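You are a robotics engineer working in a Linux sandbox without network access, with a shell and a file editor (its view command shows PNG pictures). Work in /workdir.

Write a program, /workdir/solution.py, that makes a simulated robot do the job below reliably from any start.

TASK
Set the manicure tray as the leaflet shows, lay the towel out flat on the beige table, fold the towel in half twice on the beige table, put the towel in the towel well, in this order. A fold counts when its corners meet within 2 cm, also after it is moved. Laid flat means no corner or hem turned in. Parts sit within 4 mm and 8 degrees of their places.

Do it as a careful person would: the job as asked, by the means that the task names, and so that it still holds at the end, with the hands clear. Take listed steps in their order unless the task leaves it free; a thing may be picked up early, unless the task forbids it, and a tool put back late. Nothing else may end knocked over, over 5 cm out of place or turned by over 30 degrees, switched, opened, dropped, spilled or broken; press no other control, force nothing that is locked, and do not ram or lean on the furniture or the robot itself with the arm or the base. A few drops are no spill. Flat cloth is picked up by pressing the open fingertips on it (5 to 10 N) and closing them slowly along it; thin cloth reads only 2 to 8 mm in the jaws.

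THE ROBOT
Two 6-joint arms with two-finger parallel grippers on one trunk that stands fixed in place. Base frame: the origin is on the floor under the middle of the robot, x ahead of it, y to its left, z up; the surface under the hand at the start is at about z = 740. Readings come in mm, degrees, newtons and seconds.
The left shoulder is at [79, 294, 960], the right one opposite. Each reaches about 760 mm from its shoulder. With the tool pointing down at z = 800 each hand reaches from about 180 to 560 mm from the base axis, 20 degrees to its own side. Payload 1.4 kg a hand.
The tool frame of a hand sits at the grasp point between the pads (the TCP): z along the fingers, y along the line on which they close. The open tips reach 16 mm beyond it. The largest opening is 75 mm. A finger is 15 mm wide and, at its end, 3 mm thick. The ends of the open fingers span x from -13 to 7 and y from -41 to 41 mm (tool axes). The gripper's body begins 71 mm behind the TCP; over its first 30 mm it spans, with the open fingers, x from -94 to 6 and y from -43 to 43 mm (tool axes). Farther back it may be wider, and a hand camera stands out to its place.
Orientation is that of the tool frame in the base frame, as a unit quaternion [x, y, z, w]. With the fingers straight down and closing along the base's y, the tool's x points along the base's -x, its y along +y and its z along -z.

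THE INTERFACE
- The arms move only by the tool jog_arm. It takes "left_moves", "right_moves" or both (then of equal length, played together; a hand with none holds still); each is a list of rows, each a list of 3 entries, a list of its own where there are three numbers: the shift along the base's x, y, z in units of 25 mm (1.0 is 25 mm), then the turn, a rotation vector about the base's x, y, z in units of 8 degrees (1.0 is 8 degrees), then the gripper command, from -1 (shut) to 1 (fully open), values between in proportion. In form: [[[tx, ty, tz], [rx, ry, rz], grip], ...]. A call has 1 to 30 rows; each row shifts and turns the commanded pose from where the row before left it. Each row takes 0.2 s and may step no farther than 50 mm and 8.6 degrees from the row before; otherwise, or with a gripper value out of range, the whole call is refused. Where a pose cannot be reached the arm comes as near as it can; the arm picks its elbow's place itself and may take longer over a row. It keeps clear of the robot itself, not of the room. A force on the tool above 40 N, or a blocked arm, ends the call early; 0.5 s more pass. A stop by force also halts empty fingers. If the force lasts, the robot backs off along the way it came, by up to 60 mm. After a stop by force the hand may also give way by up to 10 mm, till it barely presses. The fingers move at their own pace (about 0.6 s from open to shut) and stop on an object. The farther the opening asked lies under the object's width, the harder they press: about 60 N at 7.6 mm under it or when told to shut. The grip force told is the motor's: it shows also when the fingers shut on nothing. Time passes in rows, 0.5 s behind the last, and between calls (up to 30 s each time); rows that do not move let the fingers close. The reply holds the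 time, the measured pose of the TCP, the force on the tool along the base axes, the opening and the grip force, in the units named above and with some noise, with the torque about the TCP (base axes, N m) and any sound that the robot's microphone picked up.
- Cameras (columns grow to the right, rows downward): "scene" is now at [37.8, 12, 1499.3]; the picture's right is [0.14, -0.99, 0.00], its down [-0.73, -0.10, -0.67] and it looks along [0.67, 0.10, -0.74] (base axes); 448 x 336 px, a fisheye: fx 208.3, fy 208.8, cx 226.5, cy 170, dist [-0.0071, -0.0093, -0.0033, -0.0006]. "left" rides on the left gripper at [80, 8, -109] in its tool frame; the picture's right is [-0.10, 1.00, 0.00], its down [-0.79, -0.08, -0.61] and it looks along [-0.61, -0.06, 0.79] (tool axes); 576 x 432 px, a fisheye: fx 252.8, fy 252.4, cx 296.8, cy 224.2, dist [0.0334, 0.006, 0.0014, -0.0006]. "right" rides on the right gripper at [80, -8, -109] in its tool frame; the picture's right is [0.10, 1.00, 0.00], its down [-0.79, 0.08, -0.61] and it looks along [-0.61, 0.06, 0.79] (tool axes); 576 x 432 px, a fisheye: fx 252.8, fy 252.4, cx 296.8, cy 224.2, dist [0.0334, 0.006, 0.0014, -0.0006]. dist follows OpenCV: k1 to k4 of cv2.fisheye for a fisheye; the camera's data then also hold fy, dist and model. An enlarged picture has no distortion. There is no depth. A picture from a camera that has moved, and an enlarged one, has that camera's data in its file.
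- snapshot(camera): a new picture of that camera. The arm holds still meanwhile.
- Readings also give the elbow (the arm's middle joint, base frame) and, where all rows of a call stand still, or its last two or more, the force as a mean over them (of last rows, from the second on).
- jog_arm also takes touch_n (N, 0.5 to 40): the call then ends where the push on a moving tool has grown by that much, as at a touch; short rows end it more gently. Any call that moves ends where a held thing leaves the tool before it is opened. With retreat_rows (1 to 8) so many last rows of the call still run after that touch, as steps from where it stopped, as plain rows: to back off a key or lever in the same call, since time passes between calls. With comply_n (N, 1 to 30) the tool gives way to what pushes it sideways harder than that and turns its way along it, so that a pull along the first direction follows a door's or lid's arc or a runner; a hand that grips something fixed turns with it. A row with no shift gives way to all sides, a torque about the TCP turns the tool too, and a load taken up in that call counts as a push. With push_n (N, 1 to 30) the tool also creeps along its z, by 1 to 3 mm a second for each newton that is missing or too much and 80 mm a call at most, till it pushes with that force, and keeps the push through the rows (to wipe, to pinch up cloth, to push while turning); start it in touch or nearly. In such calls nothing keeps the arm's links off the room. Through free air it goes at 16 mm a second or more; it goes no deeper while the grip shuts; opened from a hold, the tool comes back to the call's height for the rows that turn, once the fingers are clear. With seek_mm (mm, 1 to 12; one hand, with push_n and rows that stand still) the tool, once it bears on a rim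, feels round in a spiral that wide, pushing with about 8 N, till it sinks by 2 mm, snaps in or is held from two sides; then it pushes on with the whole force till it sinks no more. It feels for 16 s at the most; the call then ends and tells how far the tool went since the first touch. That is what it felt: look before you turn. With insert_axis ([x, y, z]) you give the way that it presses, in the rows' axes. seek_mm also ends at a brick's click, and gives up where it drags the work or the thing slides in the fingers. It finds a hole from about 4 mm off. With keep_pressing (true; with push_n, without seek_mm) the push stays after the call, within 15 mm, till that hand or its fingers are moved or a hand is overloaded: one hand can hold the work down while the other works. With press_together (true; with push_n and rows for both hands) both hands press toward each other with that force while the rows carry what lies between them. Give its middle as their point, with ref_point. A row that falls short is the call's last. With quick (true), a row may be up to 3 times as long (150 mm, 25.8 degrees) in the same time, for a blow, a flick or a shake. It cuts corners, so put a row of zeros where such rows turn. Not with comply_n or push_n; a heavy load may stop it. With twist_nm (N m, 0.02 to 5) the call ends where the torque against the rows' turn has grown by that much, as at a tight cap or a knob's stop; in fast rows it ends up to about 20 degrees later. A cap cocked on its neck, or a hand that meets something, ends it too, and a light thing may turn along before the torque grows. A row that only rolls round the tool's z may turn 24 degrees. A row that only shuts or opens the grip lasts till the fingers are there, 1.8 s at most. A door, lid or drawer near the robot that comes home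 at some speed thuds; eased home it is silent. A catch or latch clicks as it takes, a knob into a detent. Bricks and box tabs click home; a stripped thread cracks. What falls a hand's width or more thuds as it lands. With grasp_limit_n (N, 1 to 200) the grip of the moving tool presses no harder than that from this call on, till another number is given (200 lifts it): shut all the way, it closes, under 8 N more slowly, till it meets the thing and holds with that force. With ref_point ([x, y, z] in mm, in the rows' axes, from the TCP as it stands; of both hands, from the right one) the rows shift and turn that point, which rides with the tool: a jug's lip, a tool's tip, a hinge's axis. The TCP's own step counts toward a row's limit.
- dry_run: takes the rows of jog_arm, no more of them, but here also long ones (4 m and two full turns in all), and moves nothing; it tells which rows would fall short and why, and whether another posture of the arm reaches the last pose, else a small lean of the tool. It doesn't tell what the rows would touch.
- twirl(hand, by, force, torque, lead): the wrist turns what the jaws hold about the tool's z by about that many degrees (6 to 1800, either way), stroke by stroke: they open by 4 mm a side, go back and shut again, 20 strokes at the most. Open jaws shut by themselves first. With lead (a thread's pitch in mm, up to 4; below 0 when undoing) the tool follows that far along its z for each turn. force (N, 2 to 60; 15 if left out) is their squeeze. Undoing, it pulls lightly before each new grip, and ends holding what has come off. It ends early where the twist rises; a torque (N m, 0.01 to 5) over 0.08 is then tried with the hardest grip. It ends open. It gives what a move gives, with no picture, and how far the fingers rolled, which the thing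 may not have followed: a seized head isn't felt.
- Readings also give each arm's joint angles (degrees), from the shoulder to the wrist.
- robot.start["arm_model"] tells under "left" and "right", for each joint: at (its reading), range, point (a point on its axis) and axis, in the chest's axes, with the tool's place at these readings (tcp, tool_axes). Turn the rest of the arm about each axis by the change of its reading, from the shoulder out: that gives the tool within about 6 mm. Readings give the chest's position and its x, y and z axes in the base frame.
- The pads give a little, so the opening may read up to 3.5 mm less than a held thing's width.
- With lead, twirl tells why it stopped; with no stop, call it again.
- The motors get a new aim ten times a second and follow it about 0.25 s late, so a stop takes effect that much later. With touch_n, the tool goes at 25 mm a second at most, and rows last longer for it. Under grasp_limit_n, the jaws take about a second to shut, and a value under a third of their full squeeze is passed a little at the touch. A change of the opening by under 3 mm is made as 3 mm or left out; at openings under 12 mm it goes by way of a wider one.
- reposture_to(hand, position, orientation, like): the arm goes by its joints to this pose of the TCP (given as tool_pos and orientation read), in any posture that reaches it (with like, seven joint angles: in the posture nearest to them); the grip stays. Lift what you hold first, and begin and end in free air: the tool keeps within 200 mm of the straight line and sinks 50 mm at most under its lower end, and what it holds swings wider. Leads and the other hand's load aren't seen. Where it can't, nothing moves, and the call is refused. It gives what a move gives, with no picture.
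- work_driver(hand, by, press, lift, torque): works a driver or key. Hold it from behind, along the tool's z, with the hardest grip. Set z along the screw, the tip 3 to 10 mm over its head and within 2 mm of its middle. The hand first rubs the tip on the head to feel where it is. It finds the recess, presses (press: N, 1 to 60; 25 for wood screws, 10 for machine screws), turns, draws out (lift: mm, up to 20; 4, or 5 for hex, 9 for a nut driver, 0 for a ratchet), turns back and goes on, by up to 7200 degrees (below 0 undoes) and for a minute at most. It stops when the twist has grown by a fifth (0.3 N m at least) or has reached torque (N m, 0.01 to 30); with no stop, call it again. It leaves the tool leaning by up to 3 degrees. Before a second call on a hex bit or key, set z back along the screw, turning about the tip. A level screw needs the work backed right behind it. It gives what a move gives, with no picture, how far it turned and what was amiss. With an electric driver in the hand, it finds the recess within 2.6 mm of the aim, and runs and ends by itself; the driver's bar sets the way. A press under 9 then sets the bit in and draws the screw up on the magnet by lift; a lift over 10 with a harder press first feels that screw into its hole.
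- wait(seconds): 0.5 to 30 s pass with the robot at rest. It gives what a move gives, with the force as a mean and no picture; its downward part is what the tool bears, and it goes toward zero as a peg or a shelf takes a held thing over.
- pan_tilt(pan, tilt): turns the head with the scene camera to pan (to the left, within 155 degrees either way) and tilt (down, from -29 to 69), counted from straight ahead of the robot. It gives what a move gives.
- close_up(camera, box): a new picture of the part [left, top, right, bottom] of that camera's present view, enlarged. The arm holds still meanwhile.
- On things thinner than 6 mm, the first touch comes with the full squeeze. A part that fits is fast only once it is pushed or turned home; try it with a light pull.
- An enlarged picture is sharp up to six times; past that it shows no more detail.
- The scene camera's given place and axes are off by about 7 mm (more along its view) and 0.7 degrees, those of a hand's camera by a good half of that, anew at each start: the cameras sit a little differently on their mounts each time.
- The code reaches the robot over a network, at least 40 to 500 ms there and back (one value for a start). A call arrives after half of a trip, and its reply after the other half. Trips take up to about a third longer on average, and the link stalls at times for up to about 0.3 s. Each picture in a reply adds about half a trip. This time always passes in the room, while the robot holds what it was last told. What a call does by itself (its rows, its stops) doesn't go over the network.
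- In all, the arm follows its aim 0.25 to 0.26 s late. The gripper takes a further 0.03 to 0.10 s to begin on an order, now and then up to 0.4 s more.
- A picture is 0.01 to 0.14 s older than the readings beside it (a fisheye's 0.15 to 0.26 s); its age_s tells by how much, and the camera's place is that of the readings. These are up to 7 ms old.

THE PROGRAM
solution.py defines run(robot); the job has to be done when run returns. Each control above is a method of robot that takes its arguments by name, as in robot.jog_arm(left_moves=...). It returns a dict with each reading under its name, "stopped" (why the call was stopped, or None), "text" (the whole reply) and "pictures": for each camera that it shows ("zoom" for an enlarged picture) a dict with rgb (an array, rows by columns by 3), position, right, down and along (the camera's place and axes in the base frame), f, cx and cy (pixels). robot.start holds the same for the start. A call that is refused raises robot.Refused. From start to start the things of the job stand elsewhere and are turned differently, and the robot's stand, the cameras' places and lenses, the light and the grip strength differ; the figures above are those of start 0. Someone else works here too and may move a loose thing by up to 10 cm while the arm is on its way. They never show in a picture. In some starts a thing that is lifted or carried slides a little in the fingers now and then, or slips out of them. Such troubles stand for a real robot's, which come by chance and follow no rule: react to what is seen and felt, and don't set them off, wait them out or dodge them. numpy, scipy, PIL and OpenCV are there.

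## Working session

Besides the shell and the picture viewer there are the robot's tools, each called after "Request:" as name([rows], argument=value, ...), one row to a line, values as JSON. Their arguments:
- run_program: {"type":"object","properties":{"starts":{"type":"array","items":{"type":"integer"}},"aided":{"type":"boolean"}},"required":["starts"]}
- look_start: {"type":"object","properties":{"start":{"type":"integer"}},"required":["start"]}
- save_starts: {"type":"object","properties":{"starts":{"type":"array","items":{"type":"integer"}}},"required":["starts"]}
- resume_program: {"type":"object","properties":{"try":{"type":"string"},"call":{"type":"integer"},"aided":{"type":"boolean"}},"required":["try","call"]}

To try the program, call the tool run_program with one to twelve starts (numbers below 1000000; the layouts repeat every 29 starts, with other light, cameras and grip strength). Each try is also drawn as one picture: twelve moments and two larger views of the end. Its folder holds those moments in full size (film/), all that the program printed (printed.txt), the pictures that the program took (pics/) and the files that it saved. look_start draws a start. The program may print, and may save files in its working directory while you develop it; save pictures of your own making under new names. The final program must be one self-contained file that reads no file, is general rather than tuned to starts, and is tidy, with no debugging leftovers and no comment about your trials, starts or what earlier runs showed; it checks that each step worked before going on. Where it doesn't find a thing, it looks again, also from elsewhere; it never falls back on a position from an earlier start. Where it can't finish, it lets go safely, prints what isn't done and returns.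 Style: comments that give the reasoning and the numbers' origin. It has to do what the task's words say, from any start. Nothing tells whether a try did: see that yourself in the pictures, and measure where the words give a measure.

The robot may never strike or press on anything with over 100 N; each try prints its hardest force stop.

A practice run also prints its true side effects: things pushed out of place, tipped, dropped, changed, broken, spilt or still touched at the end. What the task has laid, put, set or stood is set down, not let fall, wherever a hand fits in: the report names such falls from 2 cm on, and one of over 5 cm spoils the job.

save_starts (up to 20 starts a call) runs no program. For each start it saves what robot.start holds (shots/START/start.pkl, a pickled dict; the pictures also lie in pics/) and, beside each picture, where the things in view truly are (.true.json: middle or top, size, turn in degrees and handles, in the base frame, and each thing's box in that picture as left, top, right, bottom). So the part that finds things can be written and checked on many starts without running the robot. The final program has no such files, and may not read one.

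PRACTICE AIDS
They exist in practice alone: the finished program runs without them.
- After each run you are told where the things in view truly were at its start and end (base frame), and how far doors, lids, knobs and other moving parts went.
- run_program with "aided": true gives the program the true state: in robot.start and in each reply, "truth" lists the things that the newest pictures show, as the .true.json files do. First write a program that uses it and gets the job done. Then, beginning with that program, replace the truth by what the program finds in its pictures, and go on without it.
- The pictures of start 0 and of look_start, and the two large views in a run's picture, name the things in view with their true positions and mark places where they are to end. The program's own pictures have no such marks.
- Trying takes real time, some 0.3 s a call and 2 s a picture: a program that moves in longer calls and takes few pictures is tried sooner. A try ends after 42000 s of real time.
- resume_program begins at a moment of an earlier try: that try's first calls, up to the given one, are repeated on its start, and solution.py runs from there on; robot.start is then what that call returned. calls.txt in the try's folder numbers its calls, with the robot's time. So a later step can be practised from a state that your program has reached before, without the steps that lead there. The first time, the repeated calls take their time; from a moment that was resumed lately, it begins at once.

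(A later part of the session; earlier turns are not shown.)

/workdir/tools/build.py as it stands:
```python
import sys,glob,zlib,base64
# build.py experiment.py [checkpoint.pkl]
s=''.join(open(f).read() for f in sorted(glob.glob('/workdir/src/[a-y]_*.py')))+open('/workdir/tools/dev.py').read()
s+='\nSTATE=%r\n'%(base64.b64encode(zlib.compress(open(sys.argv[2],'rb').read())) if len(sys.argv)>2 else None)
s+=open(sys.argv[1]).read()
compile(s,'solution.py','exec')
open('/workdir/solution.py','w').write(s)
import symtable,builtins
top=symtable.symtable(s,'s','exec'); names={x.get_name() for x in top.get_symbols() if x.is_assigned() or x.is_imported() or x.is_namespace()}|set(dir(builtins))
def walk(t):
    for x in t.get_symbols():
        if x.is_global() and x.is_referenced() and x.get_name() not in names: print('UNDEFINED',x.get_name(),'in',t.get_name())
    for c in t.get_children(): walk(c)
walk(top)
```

```bash
cd /workdir && sed -n 1,290p src/j_set.py
```

```text
ORDER = ("lotion", "cleanser", "block", "file", "cup", "jar", "pot", "pusher")      # the leaflet's steps 2 to 5, two parts each
PAD = np.array([-2.0, 0.0, 4.0])                # where a part's axis crosses the pads (tool axes)
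PART_GRIP = 22.0                                # newtons that hold the heaviest bottle firmly and don't harm plastic
# Where to feel for a hole, in mm along and across the camera's sight: a picture tells least along it.
# The holes' play and chamfers take up 2.5 mm either way.
PECKS = ((0, 0), (3.5, 0), (-3.5, 0), (0, 0), (7, 0), (-7, 0), (2, 3), (-2, -3), (-2, 3), (2, -3), (10, 0), (-10, 0))


class Grasps:
    """The ways to hold a shape, as tool poses in its own axes, by kind and by turn.

    The pads close across its axis, the hand leaning from it by some angle. The turns
    of one kind look alike, so it may be taken with one of them and set down with another."""

    def __init__(self, shape):
        self.turns = np.arange(0, 360, 15 if shape.depth is None else 90 if shape.depth == 1 else 180)
        leans = (-135, -120, -105, -90, -75, -55, -45, -30, -15, 0, 15, 30, 42, 52, 62, 75, 90, 105, 120, 135)
        side, lean, height = combinations((0, 90) if len(self.turns) == 2 else (0,), leans, shape.grips)
        self.R = rz(side[:, None] + self.turns) @ (ry(-lean) @ DOWN_TOOL)[:, None]
        self.p = height[:, None, None] * UP - self.R @ PAD
        self.width = 2 * np.where(side, *shape.half)
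        # The hand backs off till its tips are past the end or the side, and a little more.
        cos, sin = np.abs(np.cos(np.radians(lean))) + 1e-6, np.abs(np.sin(np.radians(lean))) + 1e-6
        to_end = np.where(np.abs(lean) < 90, shape.height - height, height)
        self.back = np.maximum(np.minimum(to_end / cos, (shape.half[0] + 8 * cos) / sin) + 32, 48)
        # With a lean of 15 degrees the camera sees both the part's foot and the tray well.
        self.cost = np.minimum(0.008 * (lean - 15) ** 2, 45) + 0.25 * side + 0.1 * np.abs(height - shape.height / 2)


class Move:
    """A planned way to take a part: the tool's pose, the part's width in the jaws and their opening
    round it, how far the hand backs off, and where the part is to go."""

    def __init__(self, cost, arm=None, part=None, pose=None, width=0.0, opening=0.0, back=0.0, goal=None):
        self.cost, self.arm, self.part, self.pose, self.goal = cost, arm, part, pose, goal
        self.width, self.opening, self.back = width, opening, back

    def hover(self):
        return self.pose[0] - self.back * self.pose[1][:, 2], self.pose[1]


class Setting:
    """Puts the parts in their holes."""

    def __init__(self, rig):
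        self.rig, self.room, self.finder = rig, rig.room, Finder(rig)
        self.home = rig.tray                    # where the tray stood at first
        self.held = None                        # the part in the hand, in the tool's axes
        self.failures = dict.fromkeys(ORDER, 0)
        self.sure = set()                       # the parts that a hand has seen standing in their holes
        self.unclear = None                     # a part that the hand's camera did not make out where it was thought to be

    def hole(self, name, tray=None):
        R, p = tray or tray_pose(self.rig.tray)
        return Thing(SHAPES[name], p + R @ at(HOLES[name], TRAY_FLOOR), R)

    def is_set(self, name):
        part = self.finder.parts.get(name)
        return name in self.sure or (bool(part) and np.linalg.norm(part.p - self.hole(name).p) < 6 and part.tilt < 8)

    def filled(self):
        return [name for name in ORDER if self.is_set(name)]

    def follow_tray(self):
        """Looks whether the tray has been moved; what stands in it has then gone along."""
        rig, filled = self.rig, self.filled()
        rig.overview()
        fit = fit_tray(rig.close_view(rig.tray_corners()), rig.tray, filled)
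        place = tray_place(fit if fit.count > 130 and fit.share > 0.45 else rig.find_tray(filled))
        if (np.abs(wrap(place - rig.tray)) > [3.0, 3.0, 1.0]).any():
            rig.set_tray(place)
            for name in filled:
                self.finder.note(name, self.hole(name))

    def rate(self, arm, name, foot, p, R, opening, back, most, spare):
        """Tool poses round a part whose foot is there, raised by up to most mm till the tips clear what is under them, and their costs.

        They must keep spare mm off things, and spare degrees off the joints' limits."""
        tips = p[:, None] + np.transpose(combinations([-9, 6], np.r_[-1, -0.6, 0.6, 1] * (opening / 2 + 3), [TIP])) @ np.swapaxes(R, 1, 2)
        rise = np.maximum((self.room.floor(tips, 2.0) + 1.5 - tips[..., 2]).max(1), 0)
        p, cost, away = p + rise[:, None] * UP, 1.5 * rise + 999 * (rise > most + 3 - spare), back[:, None] * R[..., 2]
        sight_line = foot + 25 * UP + np.linspace(0.15, 0.6, 4)[:, None, None] * (p + R @ arm.mount[0] - foot)
        for other in set(ORDER) & set(self.room.solids) - {name}:
            cost += 15 * (self.room.solids[other].distance(sight_line) < 5).any(0)
        for k, point in enumerate((p, p - away / 2, p - away, p + 45 * UP)):
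            joints = arm.inverse(point, R)
            cost[arm.margin(joints) < spare] = 999
            some = cost < 300
            if some.any():
                gaps, shapes = self.room.gaps_to_things(arm, joints[some], opening, (name,) + LOW_THINGS)
                gaps = np.minimum(gaps, gaps_between(shapes, self.room.other_arm(arm)))
                low = (shapes[0][0][..., 2] - shapes[1] - self.room.floor(shapes[0][0], 2.0)).min(1)
                cost[some] += (strain(arm, joints[some]) + 0.12 * np.clip(18 - gaps, 0, None) ** 2) * (1, 0.3, 0.3, 0.3)[k]
                cost[some] += 999 * ((gaps < spare) | (low < spare - 2))
        return p, cost

    def rate_grasps(self, arm, name, part, room, most, spare):
        grasps = Grasps(part.shape)
        if 0 < part.tilt < 8:
            # What leans in a holder is straightened by the jaws; held aslant it would jam there.
            part = Thing(part.shape, part.at(HOLE_DEPTH / 2) - HOLE_DEPTH / 2 * UP, rot(np.cross(part.R[:, 2], UP)) @ part.R)
        p, R = part.p + grasps.p @ part.R.T, part.R @ grasps.R
        p, cost = self.rate(arm, name, part.p, p.reshape(-1, 3), R.reshape(-1, 3, 3), grasps.width.max() + 2 * room,
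                            np.repeat(grasps.back, len(grasps.turns)), most, spare)
        return p.reshape(grasps.p.shape), R, cost.reshape(grasps.p.shape[:2])

    def plan(self, name, part, goal, arms, spare, stay=0.1):
        """The best way for one of these arms to take the part so that it can also set it down at goal.

        stay is the cost of each degree that the arm has to turn for it."""
        shape, best = part.shape, Move(300.0)
        grasps, parts = Grasps(shape), [part]
        # After each failure other grasps get a chance.
        liking = grasps.cost + np.random.default_rng(self.failures[name]).uniform(0, 12 * self.failures[name], len(grasps.cost))
        if shape.depth is None:
            across = unit(np.cross(part.R[:, 2], -UP if part.tilt > 8 else [1, 0, 0]))
            parts = [Thing(shape, part.p, np.c_[np.cross(across, part.R[:, 2]), across, part.R[:, 2]])]
        elif shape.depth == 1 and part.tilt > 45:
            parts.append(Thing(shape, part.at(shape.height), part.R @ rx(180)))
        for arm in arms:
            setting = liking + self.rate_grasps(arm, name, goal, 5.0, 6.0 if goal.tilt < 45 else 14.0, spare)[2].min(1) + 20 * (arm.hand == "left")
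            for part, room in ((part, room) for part in parts for room in (9.0, 5.0) if setting.min() + 4 * (9 - room) < best.cost):
                p, R, cost = self.rate_grasps(arm, name, part, room, 14.0 if shape.half[1] < 8 else 8.0, spare)
                hover = arm.inverse(p - grasps.back[:, None, None] * R[..., 2], R)
                cost += setting[:, None] + 4 * (9 - room) + np.minimum(stay * np.abs(hover - arm.joints()).max(-1), 60)
                k = np.unravel_index(cost.argmin(), cost.shape)
                if cost[k] < best.cost:
                    best = Move(cost[k], arm, part, (p[k], R[k]), grasps.width[k[0]], 2 * (shape.half[0] + room), grasps.back[k[0]], goal)
        return best

    def stops(self, name):
        """Places in the empty towel well where a part can be stood, or laid, to be taken anew."""
        shape, (R, p) = SHAPES[name], tray_pose(self.rig.tray)
        spots = [p + R @ at(WELL_CENTRE + [u, 0], TRAY_FLOOR) for u in (-45, 45)]
        stood = [Thing(shape, spot, rz(turn)) for spot in spots for turn in (0, 45)[:1 + (shape.depth == 1)] if shape.half.min() > 10]
        middle = p + R @ at(WELL_CENTRE, TRAY_FLOOR + shape.half[1])
        return stood + [Thing(shape, middle - axes[:, 2] * shape.height / 2, axes) for axes in rz(np.arange(0, 360, 45)) @ ry(90) @ rz(90)]

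    def choose(self, name, spare):
        """The best next move for a part: into its hole, or else to a stop from where it can go there."""
        part, hole, arms = self.finder.parts[name], self.hole(name), list(self.rig.arms.values())[::-1]
        best = self.plan(name, part, hole, arms, spare)
        least = best.cost if best.arm else 500.0
        for stop in self.stops(name):
            # Setting down and taking anew is a risk of its own, the more so for a part that lies.
            detour = 80 + 50 * (stop.tilt > 45) + 100 * (part.shape.half[1] < 8)
            first = self.plan(name, part, stop, arms, spare) if detour < least else best
            if first.arm and first.cost + detour < least:
                second = self.plan(name, stop, hole, arms, spare + 1.5)
                if second.arm and first.cost + detour + second.cost < least:
                    least, best = first.cost + detour + second.cost, first
        return best

    def look_again(self, arm, name, sight):
        """Refits the part and its neighbours from the hand, which makes up for the arm's own errors there."""
        finder, part = self.finder, self.finder.parts[name]
        for other, neighbour in list(finder.parts.items()):
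            if neighbour and other != name and not self.is_set(other) and np.linalg.norm(neighbour.middle - part.middle) < 110:
                found = finder.rested(neighbour, [sight])
                finder.note(other, found if found.quality > SEEN else neighbour)
        close = [finder.closer(arm, sight, part)]
        found = finder.rested(part, close)
        if found.quality < SEEN:
            around = finder.best_of([part], [sight], shifts(*[np.arange(-20, 21, 4)] * 2), 2.5, spread(np.eye(3), (10, 10, 4), 10), 1)
            found = max(found, finder.rested(around, close), key=lambda thing: thing.quality)
        if found.quality > SEEN - 0.1:
            finder.note(name, found)
        elif part is not self.unclear:
            # If the head still finds it there, it has not been moved, and this view is just a poor one.
            self.unclear = part
            raise Trouble("the %s is no longer there" % name)
        return finder.parts[name]

    def pick(self, name, move):
        """Takes the part and lifts it; returns the move as it was made."""
        arm, shape = move.arm, SHAPES[name]
        for _ in range(3):
            hover = arm.inverse(*move.hover())
            wide = next((mm for mm in (75.0, 55.0) if mm > move.opening and self.room.gaps(arm, [hover], mm)[0] > 10), move.opening)
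            self.room.travel(arm, hover, wide, then=[arm.inverse(*move.pose)])
            arm.jaws(wide)
            sight = self.finder.hand_sight(arm)
            move = self.plan(name, self.look_again(arm, name, sight), move.goal, [arm], 0.0, stay=3.0)
            if not move.arm:
                raise Trouble("the hand cannot get at the %s" % name)
            if (np.array(pose_gap(arm.pose(), move.hover())) < (15, 10)).all():
                break
        else:
            raise Trouble("the %s looks different from each side" % name)
        p, R = move.pose
        arm.through([move.hover()], opening=move.opening, still=2)
        arm.through([(p - (move.back - 12) * R[:, 2], R)], step=10.0)
        arm.settle(p - (move.back - 12) * R[:, 2], R, mm=1.2, tries=3)
        arm.through([(p - 5 * R[:, 2], R)], step=8.0)
        arm.settle(p, R, mm=1.0, tries=3)
        if move.part.tilt > 80 and shape.half[1] < 8:
            self.lower(arm, p - 4 * UP, R)
        width = arm.jaws(0, rows=6, grasp_limit_n=PART_GRIP)
        if not max(EMPTY, 0.5 * move.width) < width < move.width + 4:
            self.release(arm, move.opening, move.back)
            raise Trouble("the jaws did not close on the %s" % name)
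        # Closing has moved the part into the plane between the pads.
        p, R = arm.pose()
        axes, middle = R.T @ move.part.R, (move.part.middle - p) @ R * [1, 0, 1]
        axes = rot(np.cross(axes[:, 2], unit(axes[:, 2] * [1, 0, 1]))) @ axes
        if name == "block":
            # The foam is squeezed all along.
            axes, shape = axes @ rz(90 * (abs(axes[1, 0]) > 0.7)), block_shape(width / 25)
        self.hold(arm, Thing(shape, middle - axes[:, 2] * shape.height / 2, axes))
        self.finder.note(name, None)
        self.sure.discard(name)
        if move.part.tilt < 20 and self.room.floor(move.part.p, 0.0) > move.part.p[2] + 9:
            self.draw_out(name, move, sight)
        arm.through([(p + 45 * UP, R)], step=7.0, still=2)
        return move

    def draw_out(self, name, move, sight):
        """Lifts a part out of its holder or hole. The board is so light that a little friction takes it along:
        so the part goes up in a spiral, which frees it from each wall in turn, and the board is looked at afterwards."""
        arm, (p, R), prior = move.arm, move.arm.pose(), spread(np.eye(3), (6, 6, 0.1), (0.1, 0.1, 2))
        spiral = [(p + rz(90 * k) @ [1.5, 0, 2 * k], rz(2.5 * math.sin(k)) @ R) for k in range(1, 14)]
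        arm.through(spiral + [(p + 38 * UP, R)], step=5.0, still=2)
        before = self.finder.board.fitted([sight], prior, (8, 5, 3, 2))
        after = before.fitted([self.finder.hand_sight(arm)], prior, (8, 5, 3, 2))
        print("  board %.2f %.2f" % (before.quality, after.quality))
        if before.quality > 0.2 and after.quality < 0.4 * before.quality:
            arm.through([(p, R)], step=4.0, still=2)
            self.release(arm, move.opening, move.back)
            self.finder.note(name, move.part)
            raise Trouble("the %s is stuck in its holder" % name)

    def hold(self, arm, held):
        radius = np.linalg.norm(held.shape.half) if held.shape.depth else held.shape.half[0]
        self.held = held
        arm.load = np.array([np.r_[held.at(z), radius + 1] for z in np.linspace(0.6 * radius, held.shape.height - 0.6 * radius, 6)])

    def see_held(self, arm):
        """Measures how the part sits in the fingers; returns the wide sight.

        It can only have slid along itself and swung about the pads. As one view leaves much open,
        a pose far from the last one is believed only if it fits clearly better."""
        if arm.opening < EMPTY:
            self.held, arm.load = None, np.zeros((0, 4))
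            raise Trouble("the part has slipped out of the hand")
        (p, R), held, sight = arm.pose(), self.held, self.finder.hand_sight(arm)
        part, pad = Thing(held.shape, p + R @ held.p, R @ held.R), p + R @ PAD
        self.finder.hide_behind_others(sight, part)
        prior = spread(np.c_[np.cross(R[:, 1], part.R[:, 2]), R[:, 1], part.R[:, 2]], (1.5, 1, 4), (1, 3, 1))
        other = max((Thing(part.shape, pad + swing @ (part.at(slide) - pad), swing @ part.R).fitted([sight], prior / 4, (5, 3, 2))
                     for swing in R @ ry(np.arange(-40, 41, 10)) @ R.T for slide in range(-32, 17, 8)), key=lambda thing: thing.quality * thing.support)
        close = [self.finder.closer(arm, sight, part)]
        found = part.fitted(close, prior, (3, 2, 1.5, 1.5))
        if pose_gap((other.middle, other.R), (found.middle, found.R))[0] > 6:
            close = [self.finder.closer(arm, sight, other)]
        other = other.fitted(close, prior / 4, (3, 2, 1.5, 1.5))
        if other.quality > max(1.1 * found.quality + 0.03, SEEN - 0.05) and other.support > 1.15 * found.support:
            found = other
        if found.quality > SEEN - 0.1:
            self.hold(arm, Thing(part.shape, (found.p - p) @ R, R.T @ found.R))
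        return sight

    def tool_for(self, goal, turn):
        R = goal.R @ rz(turn) @ self.held.R.T
        return goal.p - R @ self.held.p, R

    def release(self, arm, opening, back):
        self.held, arm.load = None, np.zeros((0, 4))
        arm.jaws(opening, rows=4, grasp_limit_n=200)
        p, R = arm.pose()
        arm.through([(p - back * R[:, 2], R)], step=9.0, still=2)

    def aim(self, name, move, goal, stay):
        """The tool's pose that sets the held part at goal, and how many mm short of it the fingertips would touch."""
        arm, turns = move.arm, Grasps(goal.shape).turns
        load, arm.load = arm.load, np.zeros((0, 4))
        p, R = self.tool_for(goal, turns)
        raised, cost = self.rate(arm, name, goal.p, p, R, move.width + 10, np.full(len(turns), move.back), 7.0 if goal.tilt < 5 else 15.0, 0.0)
        turning = np.abs(arm.inverse(p + 30 * UP, R) - arm.joints()).max(1)
        k, arm.load = (cost + np.minimum(stay * turning, 60)).argmin(), load
        if cost[k] > 300:
            raise NoWay("the %s cannot be set down as it is held" % name)
        return p[k], R[k], raised[k, 2] - p[k, 2]

    def put(self, name, move, goal):
        """Brings the held part to goal, its hole or a stop, and lets go there."""
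        arm, in_hole = move.arm, np.linalg.norm(goal.p - self.hole(name).p) < 1
        self.see_held(arm)
        p, R, short = self.aim(name, move, goal, 0.05)
```

```bash
cd /workdir && head -c 6000 runs/069_start150/log.txt; ls runs/069_start150 | head -50; cat tools/replay.py; cat bf.sh b.sh
```

```text
calibrated t 134
 found cup [4, 0, 3] tilt 89/0 q 0.39
lotion t 152 call 137 right cost 5 lean 30 width 37/55 
  look [-0.8  1.  -0.5] tilt 0 q 0.59
  grip 34.6
  tray n 207 share 0.51 [ 1.1 -0.4  0.5]
  lower P [-0.3  5.4  3.5]
  lower  [3.4 5.6 2.2]
  held op 34.6 foot [ 4.8 -0.1 -4.5] turn [ 0.   6.6 -0.1] 
  in [1.4 1.4 2.7] 0.0
cleanser t 215 call 195 right cost 8 lean 0 width 31/49 
  look [ 0.9  2.1 -0.5] tilt 0 q 0.66
  grip 28.8
  lower  [-0.5  1.   1.5]
  lower  [-1.3  0.6  0.4]
  in [-1.2  0.7 -0.6] 0.0
block t 269 call 242 right cost 12 lean 30 width 25/43 
  look [ 1.1 -0.9  0.1] tilt 0 q 0.73
  grip 18.7
  lower  [-0.2 -0.5 -0.1]
  lower  [-0.4 -0.4  2.1]
  in [-0.1 -0.2  1.1] 0.0
file t 325 call 293 right cost 11 lean 15 width 4/34 
  look [-2.1 -0.2  0.4] tilt 2 q 0.62
  grip 3.2
  board 0.40 0.41
  lower  [0.8 0.7 0.2]
  lower  [0.9 0.4 1. ]
  in [ 1.1  0.2 -0. ] 0.0
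   true file [-1.8  0.4  0. ] 0
jar t 387 call 345 right cost 52 lean 52 width 42/60 
  look [ 0.4 -0.7 -0.1] tilt 89 q 0.69
  grip 40.3
  lower  [ 0.5 -0.4  2. ]
  lower  [1.1 0.1 2. ]
  in [1.5 0.1 2.4] 0.3841640975933842
pot t 449 call 392 right cost 26 lean -15 width 31/49 
  look [0.5 0.3 0.4] tilt 0 q 0.68
  grip 29.9
  lower  [ 0.  -0.6  1.3]
  lower  [0.5 0.1 1.9]
  in [0.6 0.2 8.3] 6.461831264014677
pusher t 518 call 440 right cost 5 lean 15 width 12/30 
  look [ 3.1 -1.1  0.4] tilt 0 q 0.59
  grip 11.2
  board 0.40 0.35
  lower  [ 0.2 -0.9  0.3]
  lower  [ 0.2 -0.3  1.9]
  in [-0.2 -0.4  0.9] 0.0
Tray: no hand can get at the cup
Tray: no hand can get at the cup
Tray: no hand can get at the cup
Tray: no hand can get at the cup
   true file [-1.8  0.4  0. ] 0
  room 24 24 [415.4 -66.7 157.5]
  push right 15.449984803952297 [ 0.  0. -1.] 0.5015830975024664
  room 12 12 [415.8 -78.2 156.5]
  push right 17.654433131703765 [ 0.  0. -1.] 0.36768509391808796
  room 6 6 [415.9 -83.7 155.9]
   true file [-1.2  1.8  0. ] 0
  lean 0.1 0.69326519251613
PARTS t 685 [('cup', [-177.0, -421.0, -6.0], 0)]
site [270. 112.] 0 fold 1 [360. 128.] -20 206.0 426.0
None call 564 t 685 [[555, 205, 746], [461, 162, 743], [304, 137, 743], [510, 222, 757]] open 0.25 top 809.0 sides [103 158 223  49] area 228 rect [273. 131.]
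 pinch left [499.  185.1] L 2 op 56.0 cost 23 yaw 21 tilt 10 -> 2.9
 pinch right [352.7 138.6] L 1 op 54.0 cost 21 yaw 71 tilt 38 -> 5.8
turn_over call 595 t 765 [[354, 392, 747], [332, 141, 743], [571, 100, 749], [553, 356, 749]] open 0.83 top 761.0 sides [251 242 256 203] area 723 rect [296. 266.]
 pinch left [396.5 373.8] L 1 op 54.0 cost 26 yaw -268 tilt 30 -> 4.3
 pinch right [374.8 150.7] L 1 op 54.0 cost 15 yaw 81 tilt 30 -> 6.5
  let ['r miss [3, 3, 0] slant 1 yaw 0', 'l miss [3, -3, -3] slant 10 yaw -0'] [[313, 128], [313, 359]] [[310, 376, 777], [312, 121, 778], [606, 110, 750], [613, 369, 743]]
lay_flat call 631 t 846 [[274, 369, 745], [273, 117, 743], [605, 109, 750], [613, 367, 743]] open 1.0 top 750.0 sides [252 332 258 339] area 874 rect [341. 262.]
 pinch left [317.6 357.2] L 1 op 54.0 cost 15 yaw -269 tilt 30 -> 4.0
 pinch right [316.1 130.7] L 1 op 54.0 cost 13 yaw 86 tilt 30 -> 6.5
  let ['r miss [3, 2, 3] slant 1 yaw -0', 'l miss [2, -3, -1] slant 1 yaw -0'] [[417, 111], [496, 327]] [[500, 342, 774], [412, 103, 778], [371, 131, 743], [478, 366, 745]]
first_fold call 670 t 929 [[469, 352, 751], [377, 118, 750], [371, 131, 743], [478, 366, 745]] open 0.53 top 758.0 sides [251  15 257  17] area 452 rect [174. 278.]
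   GAPS [251. 242.  16.  14. 267. 258.] [[-2, 242], [11, -9], [0, 0], [0, 258]] [751 750 743 745]
  judge fold 1 2.1 aim 11.0 True
 pinch left [524.9 300. ] L 2 op 58.0 cost 2 yaw -25 tilt 10 -> 7.6
  let ['l miss [2, 1, 3] slant 0 yaw 0'] [[457, 145]] [[378, 146, 787], [379, 124, 750], [373, 137, 743], [457, 200, 772]]
second_fold call 689 t 968 [[371, 135, 758], [377, 125, 747], [373, 137, 743], [375, 141, 764]] open 0.28 top 780.0 sides [16 13 21  9] area 242 rect [182. 145.]
   GAPS [12.  3.  7. 13. 16.  4.] [[-1, -3], [8, -10], [0, 0], [0, 4]] [758 747 743 764]
  judge fold 2 16.1 aim 11.0 True
 pinch left [451.4 172.1] L 4.7 op 73.0 cost 0 yaw -112 tilt 0 -> 10.4
  let ['l miss [10, -5, 0] slant 2 yaw 0'] [[421, -19]] [[390, -69, 836], [371, -63, 789], [375, -50, 778], [397, -64, 842]]
put_in_well call 708 t 1019 [[340, -54, 756], [345, -68, 751], [354, -57, 749], [342, -46, 764]] open 0.26 top 784.0 sides [16 14 22 11] area 224 rect [181. 139.]
   GAPS [15. 15.  8. 14. 22. 17.] [[-15, -3], [-4, -14], [0, 0], [-16, 5]] [756 751 749 764]
   true file [-1.2  1.8  0. ] 0
  lean 0.1 0.6891458703383548
   true file [-1.2  1.8  0. ] 0
Not done: standing the cup in its hole.
PARTS t 1031 [('cup', [-177.0, -421.0, -6.0], 0)]
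calls.txt
ck_564.pkl
ck_595.pkl
ck_631.pkl
ck_670.pkl
ck_689.pkl
ck_708.pkl
film
film.png
log.txt
pics
printed.txt
solution.py
t01.pkl
t01.png
t02.pkl
t02.png
t03.pkl
t03.png
t04.pkl
t04.png
t05.pkl
t05.png
t06.pkl
t06.png
# rig and outline of a recorded look, on an ideal robot
__name__='x'
exec(open('/workdir/tools/plan_test.py').read())
_dev=open('/workdir/tools/dev.py').read(); exec(_dev[:_dev.index('_log = open')])
import glob
def at_look(batch,n,k):
    d=f'/workdir/runs/{batch}_start{n}'; cks=sorted((f for f in glob.glob(d+'/ck_[0-9]*.pkl')),key=lambda f:int(f.split('ck_')[1][:-4]))
    m=M2(n%29); rig=unflat(pickle.load(open(cks[k],'rb'))[1],m,{}); a,b=rig.arms.values(); a.other,b.other=b,a
    for h,a in rig.arms.items(): m.pose[h]=a.command=forward(h,a.to_reading(rig.rest_joints(h))); a.read(m.rep())
    t=pickle.load(open(sorted(glob.glob(d+'/t[0-9][0-9].pkl'))[k],'rb'))
    return m,rig,Outline(t[2]),t[3]
#!/bin/bash
# full job with logging
cd /workdir; (sed 's/^def run(/def main(/' src/z_main.py; cat ${1:-exp30.py}) > /tmp/full.py; ./b.sh /tmp/full.py $2
#!/bin/bash
cd /workdir; python - > /tmp/cals.py <<'E'
import glob,pickle,numpy as np
L=lambda x: x.tolist() if isinstance(x,np.ndarray) else [L(y) for y in x] if isinstance(x,(list,tuple)) else x
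d={f.split('start')[1].split('/')[0]:L(pickle.load(open(f,'rb'))) for f in sorted(glob.glob('runs/*/cal.pkl'))}
print('CALS=%r'%list(d.values()))
E
cat /tmp/cals.py tools/devcloth.py $1 > /tmp/e.py; python tools/build.py /tmp/e.py $2
```

```bash
cd /workdir && sed -n 290,541p src/j_set.py
```

```text
        p, R, short = self.aim(name, move, goal, 0.05)
        for count, peck in enumerate(PECKS):
            for _ in range(3):
                if (np.array(pose_gap(arm.pose(), (p + 30 * UP, R))) > (45, 12)).any():
                    self.room.travel(arm, arm.inverse(p + 45 * UP, R), step=25.0, then=[arm.inverse(p, R)])
                arm.through([(p + (HOLE_DEPTH + 12) * UP, R)], step=8.0, still=3)
                sight, before = self.see_held(arm), (p, R)
                goal = self.hole(name, self.see_tray(sight, name)) if in_hole else goal
                p, R, short = self.aim(name, move, goal, 2.0)
                if (np.array(pose_gap(before, (p, R))) < (5, 3)).all():
                    break
            ahead = unit((goal.p - sight.view.p)[:2])
            shift = at(peck[0] * ahead + peck[1] * left_of(ahead), 0)
            # Foam clings to a rim instead of sliding off it. Other wide parts are tipped in only after misses.
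            tipped = in_hole and goal.shape.half[1] > 10 and (count % 3 < 2 if name == "block" else count % 3 == 2)
            if tipped and self.tip_in(arm, name, goal, p, R):
                shift, firmly = np.zeros(3), True
            else:
                arm.through([(p + shift + (HOLE_DEPTH + 5) * UP, R)], step=4.0)
                arm.settle(p + shift + (HOLE_DEPTH + 4) * UP, R, mm=0.7)
                firmly = False
            # The first stage ends 8 mm under the rim, so a miss presses with a few newtons only.
            for height, slack in ((max(HOLE_DEPTH - 8, short), 4.0), (short or -1, 5.5)):
                left, pressed = self.lower(arm, p + shift + height * UP, R)
                firmly |= pressed
                if left > slack:
                    break
            else:
                # Under a push the tool also gets there if the part, standing on the rim, slides or swings in the fingers.
                if firmly:
                    self.see_held(arm)
                here, axes = arm.pose()
                print("  in", here + axes @ self.held.p - goal.p, short)
                if np.linalg.norm(here + axes @ self.held.p - goal.p - short * UP) < 9 + np.linalg.norm(shift):
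                    return self.leave(name, move, goal, in_hole)
            arm.through([(arm.pose()[0] + 22 * UP, R)], step=8.0)
        arm.through([(p + 45 * UP, R)], step=8.0)
        raise NoWay("the %s does not go down into its place" % name)

    def tip_in(self, arm, name, goal, p, R):
        """Tips the part so that one edge of its foot dips into the hole, slides that edge to the wall and rights
        the part against it, which finds the hole from 5 mm off. Tells whether there was room for that."""
        inward = unit(np.cross(R[:, 1], UP) * (np.cross(R[:, 1], UP) @ R[:, 0]))
        for side in (inward, -inward):
            edge, way = goal.p + goal.shape.half[0] * side, []
            for degrees, along, depth in ((18, -6, -12), (18, -6, -4), (18, -6, 5), (18, 4, 5.5), (0, 3, 7)):
                turn = rot(np.cross(UP, side) * math.radians(degrees))
                way.append((edge + along * side + (HOLE_DEPTH - depth) * UP + turn @ (p - edge), turn @ R))
            joints = arm.inverse(*map(np.array, zip(*way)))
            if arm.margin(joints).min() > 2 and self.room.gaps(arm, joints, arm.opening, LOW_THINGS).min() > 4 and allowed({arm: joints}):
                arm.through(way[:2], step=6.0)
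                arm.settle(*way[1], mm=0.8)
                arm.through(way[2:], step=2.5, turn=3.0)
                print("  tipped", side @ inward, arm.pose()[0] - way[-1][0])
                return True
        return False

    def leave(self, name, move, goal, in_hole):
        """Lets go, and looks whether the part stands in its hole."""
        arm, finder = move.arm, self.finder
        self.release(arm, move.width + 10, move.back)
        finder.note(name, goal)
        if in_hole and finder.footed(goal, [finder.closer(arm, finder.hand_sight(arm), goal)]).quality > SEEN - 0.1:
            self.sure.add(name)

    def see_tray(self, sight, name):
        """The tray's axes and origin as this hand sees them, or else the head, if the hand sees too little."""
        rig, filled = self.rig, self.filled() + [name]
        fit = fit_tray(sight.view, rig.tray, filled, near=True)
        if fit.count >= 60 and fit.share >= 0.45:
            return sight.view.R @ fit.R, sight.view.p + sight.view.R @ fit.t
        rig.overview()
        if fit_tray(rig.close_view(rig.tray_corners()), rig.tray, filled, near=True).count < 100:
            raise Trouble("the tray is not where it was")
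        return tray_pose(rig.tray)

    def lower(self, arm, p, R):
        """Lowers the tool to this pose. If it stays short, it pushes a little and wiggles, so that a part slips
        off the hole's chamfer. Tells by how much it stays short in the end, and whether it pushed."""
        way, pressed = arm.commands(arm.solve(line([arm.pose(), (p, R)], 3.0))), False
        drive({arm: (way + way[-1:], [arm.grip] * (len(way) + 1))})
        wiggle = [(p + rz(90 * k) @ [2, 0, 0], rz(4 * math.sin(2 * k)) @ R) for k in range(6)] + [(p, R)]
        for newtons, poses in ((1.5, []), (2.5, wiggle), (4, [])):
            if arm.pose()[0][2] - p[2] > 3:
                run = (arm.commands(arm.solve(poses), arm.inverse(p, R)) if poses else []) + way[-1:] * 2
                drive({arm: ([q + arm.pressing([0, 0, -newtons]) for q in run], [arm.grip] * len(run))})
                pressed = True
        return arm.pose()[0][2] - p[2], pressed

    def recover(self, name, move):
        """After a mishap with the part still in the hand: tries its hole once more, as the tray may have
        been moved, and else sets it down in the well or where it came from."""
        arm = move.arm
        with contextlib.suppress(Trouble):
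            p, R = arm.pose()
            arm.through([(p + 30 * UP, R)], step=8.0)
        with contextlib.suppress(Trouble):
            self.rig.rest_both()
            self.follow_tray()
        stops = self.stops(name)
        for goal in [self.hole(name)] + (stops + [move.part] if SHAPES[name].half[1] > 8 else [move.part] + stops):
            with contextlib.suppress(Trouble):
                if self.held:
                    return self.put(name, move, goal)
        # However it sits in the fingers, it can at least be lowered till it touches the well's floor.
        for lean in (15, 30, 0, 45):
            with contextlib.suppress(Trouble):
                if self.held:
                    R = tool_R(arm.heading(stops[-1].middle), lean)
                    lowest = (np.vstack([self.held.corners(), [-9, 0, TIP], [6, 0, TIP]]) @ R[2]).min()
                    p = at(stops[-1].middle - R @ self.held.middle, TABLE_Z + TRAY_FLOOR + 2 - lowest)
                    self.room.travel(arm, arm.inverse(p + 45 * UP, R))
                    self.lower(arm, p, R)
                    self.release(arm, 75.0, 60.0)

    def advance(self, names):
        """Moves the first of these parts that a hand can get at; one that is hemmed in waits for its neighbours."""
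        for name, spare in ((name, spare) for name in names for spare in (3.0, 0.7)):
            move = self.choose(name, spare) if self.finder.parts[name] else Move(300.0)
            if move.arm:
                break
        else:
            print("Tray: no hand can get at the", ", ".join(names))
            return self.failures.update({name: self.failures[name] + 2 for name in names})
        try:
            move = self.pick(name, move)
            self.put(name, move, move.goal)
        except Trouble as trouble:
            print("Tray:", trouble)
            self.failures[name] += 1
            if self.held:
                self.recover(name, move)

    def inspect(self, name):
        """A part's hole, and the part fitted in it, as the nearer hand sees them from above."""
        hole, finder = self.hole(name), self.finder
        for arm in sorted(self.rig.arms.values(), key=lambda arm: abs(hole.p[1] - 300 * SIDE[arm.hand])):
            with contextlib.suppress(Trouble):
                self.rig.rest_both()
                sight = finder.look_down_on(arm, hole.p)
                hole = self.hole(name, self.see_tray(sight, name))
                part = finder.footed(hole, [finder.closer(arm, sight, hole)])
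                if part.quality > SEEN - 0.15:
                    return hole, part
        return hole, None

    def check_set(self):
        """Looks whether the parts that were seen in their holes are still there; a hand looks for those that the head doesn't make out."""
        head = self.finder.head_sight(np.vstack([self.hole(name).corners() for name in ORDER]))
        for name in [name for name in ORDER if name in self.sure]:
            if self.finder.footed(self.hole(name), [head]).quality < SEEN - 0.05 and not self.inspect(name)[1]:
                self.sure.discard(name)
                self.finder.note(name, None)

    def stand_file_up(self):
        """The thin file may fall over in its slot by 5 degrees, which takes its middle 4 mm off; a push to within
        3 mm of upright makes it stand again. Tells whether it stands upright in the end."""
        aim = 0.0
        for count in range(5):
            hole, part = self.inspect("file")
            lean = (part.at(100) - hole.at(100)) @ hole.R[:, 1] if part else 0.0
            print("  lean %.1f" % lean, part and part.quality)
            if abs(lean) < 4.5 or count == 4:
                return bool(part) and abs(lean) < 4.5
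            # The side to which it has fallen after a push tells which way the finger is off.
            out, aim = np.sign(lean) * hole.R[:, 1], aim - 2.0 * np.sign(lean) * (count > 0)
            with contextlib.suppress(Trouble):
                # Its foot stays at the far wall, 0.8 mm off the middle.
                self.push(hole.at(100) + 1.2 * out + aim * hole.R[:, 1], out, 0.0, ("file",), count)

    def make_room(self):
        """The towel is 260 mm wide and the hands need 60 mm on either side. If there is less between the tray and the
        wall, the tray is slid to the right: by 33 mm from its first place at the most, and not up to other things."""
        rig = self.rig
        # Setting the parts shifts it by a few mm; if it lies farther off, someone else has put it there.
        home = self.home if np.linalg.norm((self.home - rig.tray)[:2]) < 25 else rig.tray
        others = [solid for name, solid in self.room.solids.items() if name not in ORDER + ("tray",)]
        for count in range(3):
            corners = rig.tray_corners()
            rim = np.linspace(corners, np.roll(corners, 1, 0), 30).reshape(-1, 3) - 18 * UP
            free = max((mm for mm in range(150) if all(solid.distance(rim - [0, mm / k, 0]).min() > 5 for solid in others for k in (1, 2))), default=0)
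            # A push may go 15 mm farther than meant, so it is made in two parts.
            length = min(free, 20, rig.tray[1] - home[1] + 33, corners[:, 1].max() + 400 - rig.side)
            print("  room", free, length, rig.tray)
            if length < 10:
                return
            # The finger pushes on the well's wall, as nearly in line with the tray's middle as may be.
            R, p = tray_pose(rig.tray)
            way, start = -R[1, :2], np.array([0.0, -5.0])
            wall = start + way * np.min((WELL_HALF + np.sign(way) * (WELL_CENTRE - start)) / (np.abs(way) + 1e-9))
            with contextlib.suppress(Trouble):
                self.push(p + R @ at(wall, TRAY_TOP - 10), np.array([0.0, 1.0, 0.0]), length, ("tray",), count)
            rig.rest_both()
            with contextlib.suppress(Trouble):
                self.follow_tray()

    def push(self, point, out, length, skip, count):
        """Brings a shut fingertip to a point 10 mm under the top of a face that looks toward out, and length mm farther.

        count varies the hand's posture from one attempt to the next."""
        z, u, v = combinations(np.arange(-10, TIP + 1, 2), *[np.linspace(0, 1, 7)] * 2)
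        finger = np.c_[7.5 - u * (15 + 0.8 * (TIP - z)), (2 * v - 1) * (3 + 0.4 * (TIP - z)), z - TIP]
        turn, pitch, roll = combinations(range(-40, 41, 20), range(0, 61, 15), range(-90, 91, 30))
        self.rig.rest_both()
        choices = []
        for arm in self.rig.arms.values():
            R = tool_R(arm.heading(point) + turn, pitch) @ rz(roll)
            own = finger @ np.swapaxes(R, 1, 2)
            reach = np.where((own[..., 2] < 10) & (np.abs(own @ np.cross(out, UP)) < 8), -own @ out, 0).max(1)
            p = point + reach[:, None] * out - R @ [-1.5, 0, TIP]
            cost = 0.2 * (pitch + np.abs(turn)) + reach + np.random.default_rng(count).uniform(0, 10 * count, len(p))
            for shift, moved in ((0 * UP, skip), (20 * out, skip), (20 * out + 40 * UP, skip), (-length * out, ORDER + skip)):
                joints = arm.inverse(p + shift, R)
                cost += strain(arm, joints) + 999 * (arm.margin(joints) < 1) + nearness(self.room.gaps(arm, joints, 0.0, moved))
            choices.append((cost.min(), arm, p[cost.argmin()], R[cost.argmin()]))
        cost, arm, p, R = min(choices, key=lambda choice: choice[0])
        print("  push", arm.hand, cost, R[:, 2], R[:, 1] @ out)
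        if cost > 999:
            raise NoWay("no finger gets there")
        end = p - length * out
        self.room.travel(arm, arm.inverse(p + 20 * out + 40 * UP, R), 0.0, then=[arm.inverse(end, R)])
        arm.through([(p + 20 * out, R)], step=8.0)
        arm.settle(p + 18 * out, R, mm=1.2, tries=3)
        arm.through([(end + out, R)], step=2.0)
        arm.settle(end, R, mm=0.8, tries=3)
        arm.through([(end + 4 * out, R)], step=1.0)
        arm.through([(end + 20 * out, R), (end + 20 * out + 40 * UP, R)], step=8.0)

    def set_all(self):
        """Sets the tray; before each part the head checks where the others are. Returns those that are not in their holes."""
        for _ in range(45):
            try:
                self.rig.rest_both()
                with contextlib.suppress(Trouble):
                    self.follow_tray()
                if all(name in self.sure or self.failures[name] >= 8 for name in ORDER):
                    self.check_set()
                names = [name for name in ORDER if name not in self.sure and self.failures[name] < 8]
                if names:
                    self.rig.look_round(self.finder.find_board)
                    for name in self.finder.survey(names):
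                        self.failures[name] += 3
                names = [name for name in names if not self.is_set(name)]
                if not names:
                    break
                self.advance(names)
            except Trouble as trouble:
                print("Tray:", trouble)
            if self.held:
                # Nowhere could it be set down, and from up here it would break.
                break
        return [name for name in ORDER if not self.is_set(name)]
```

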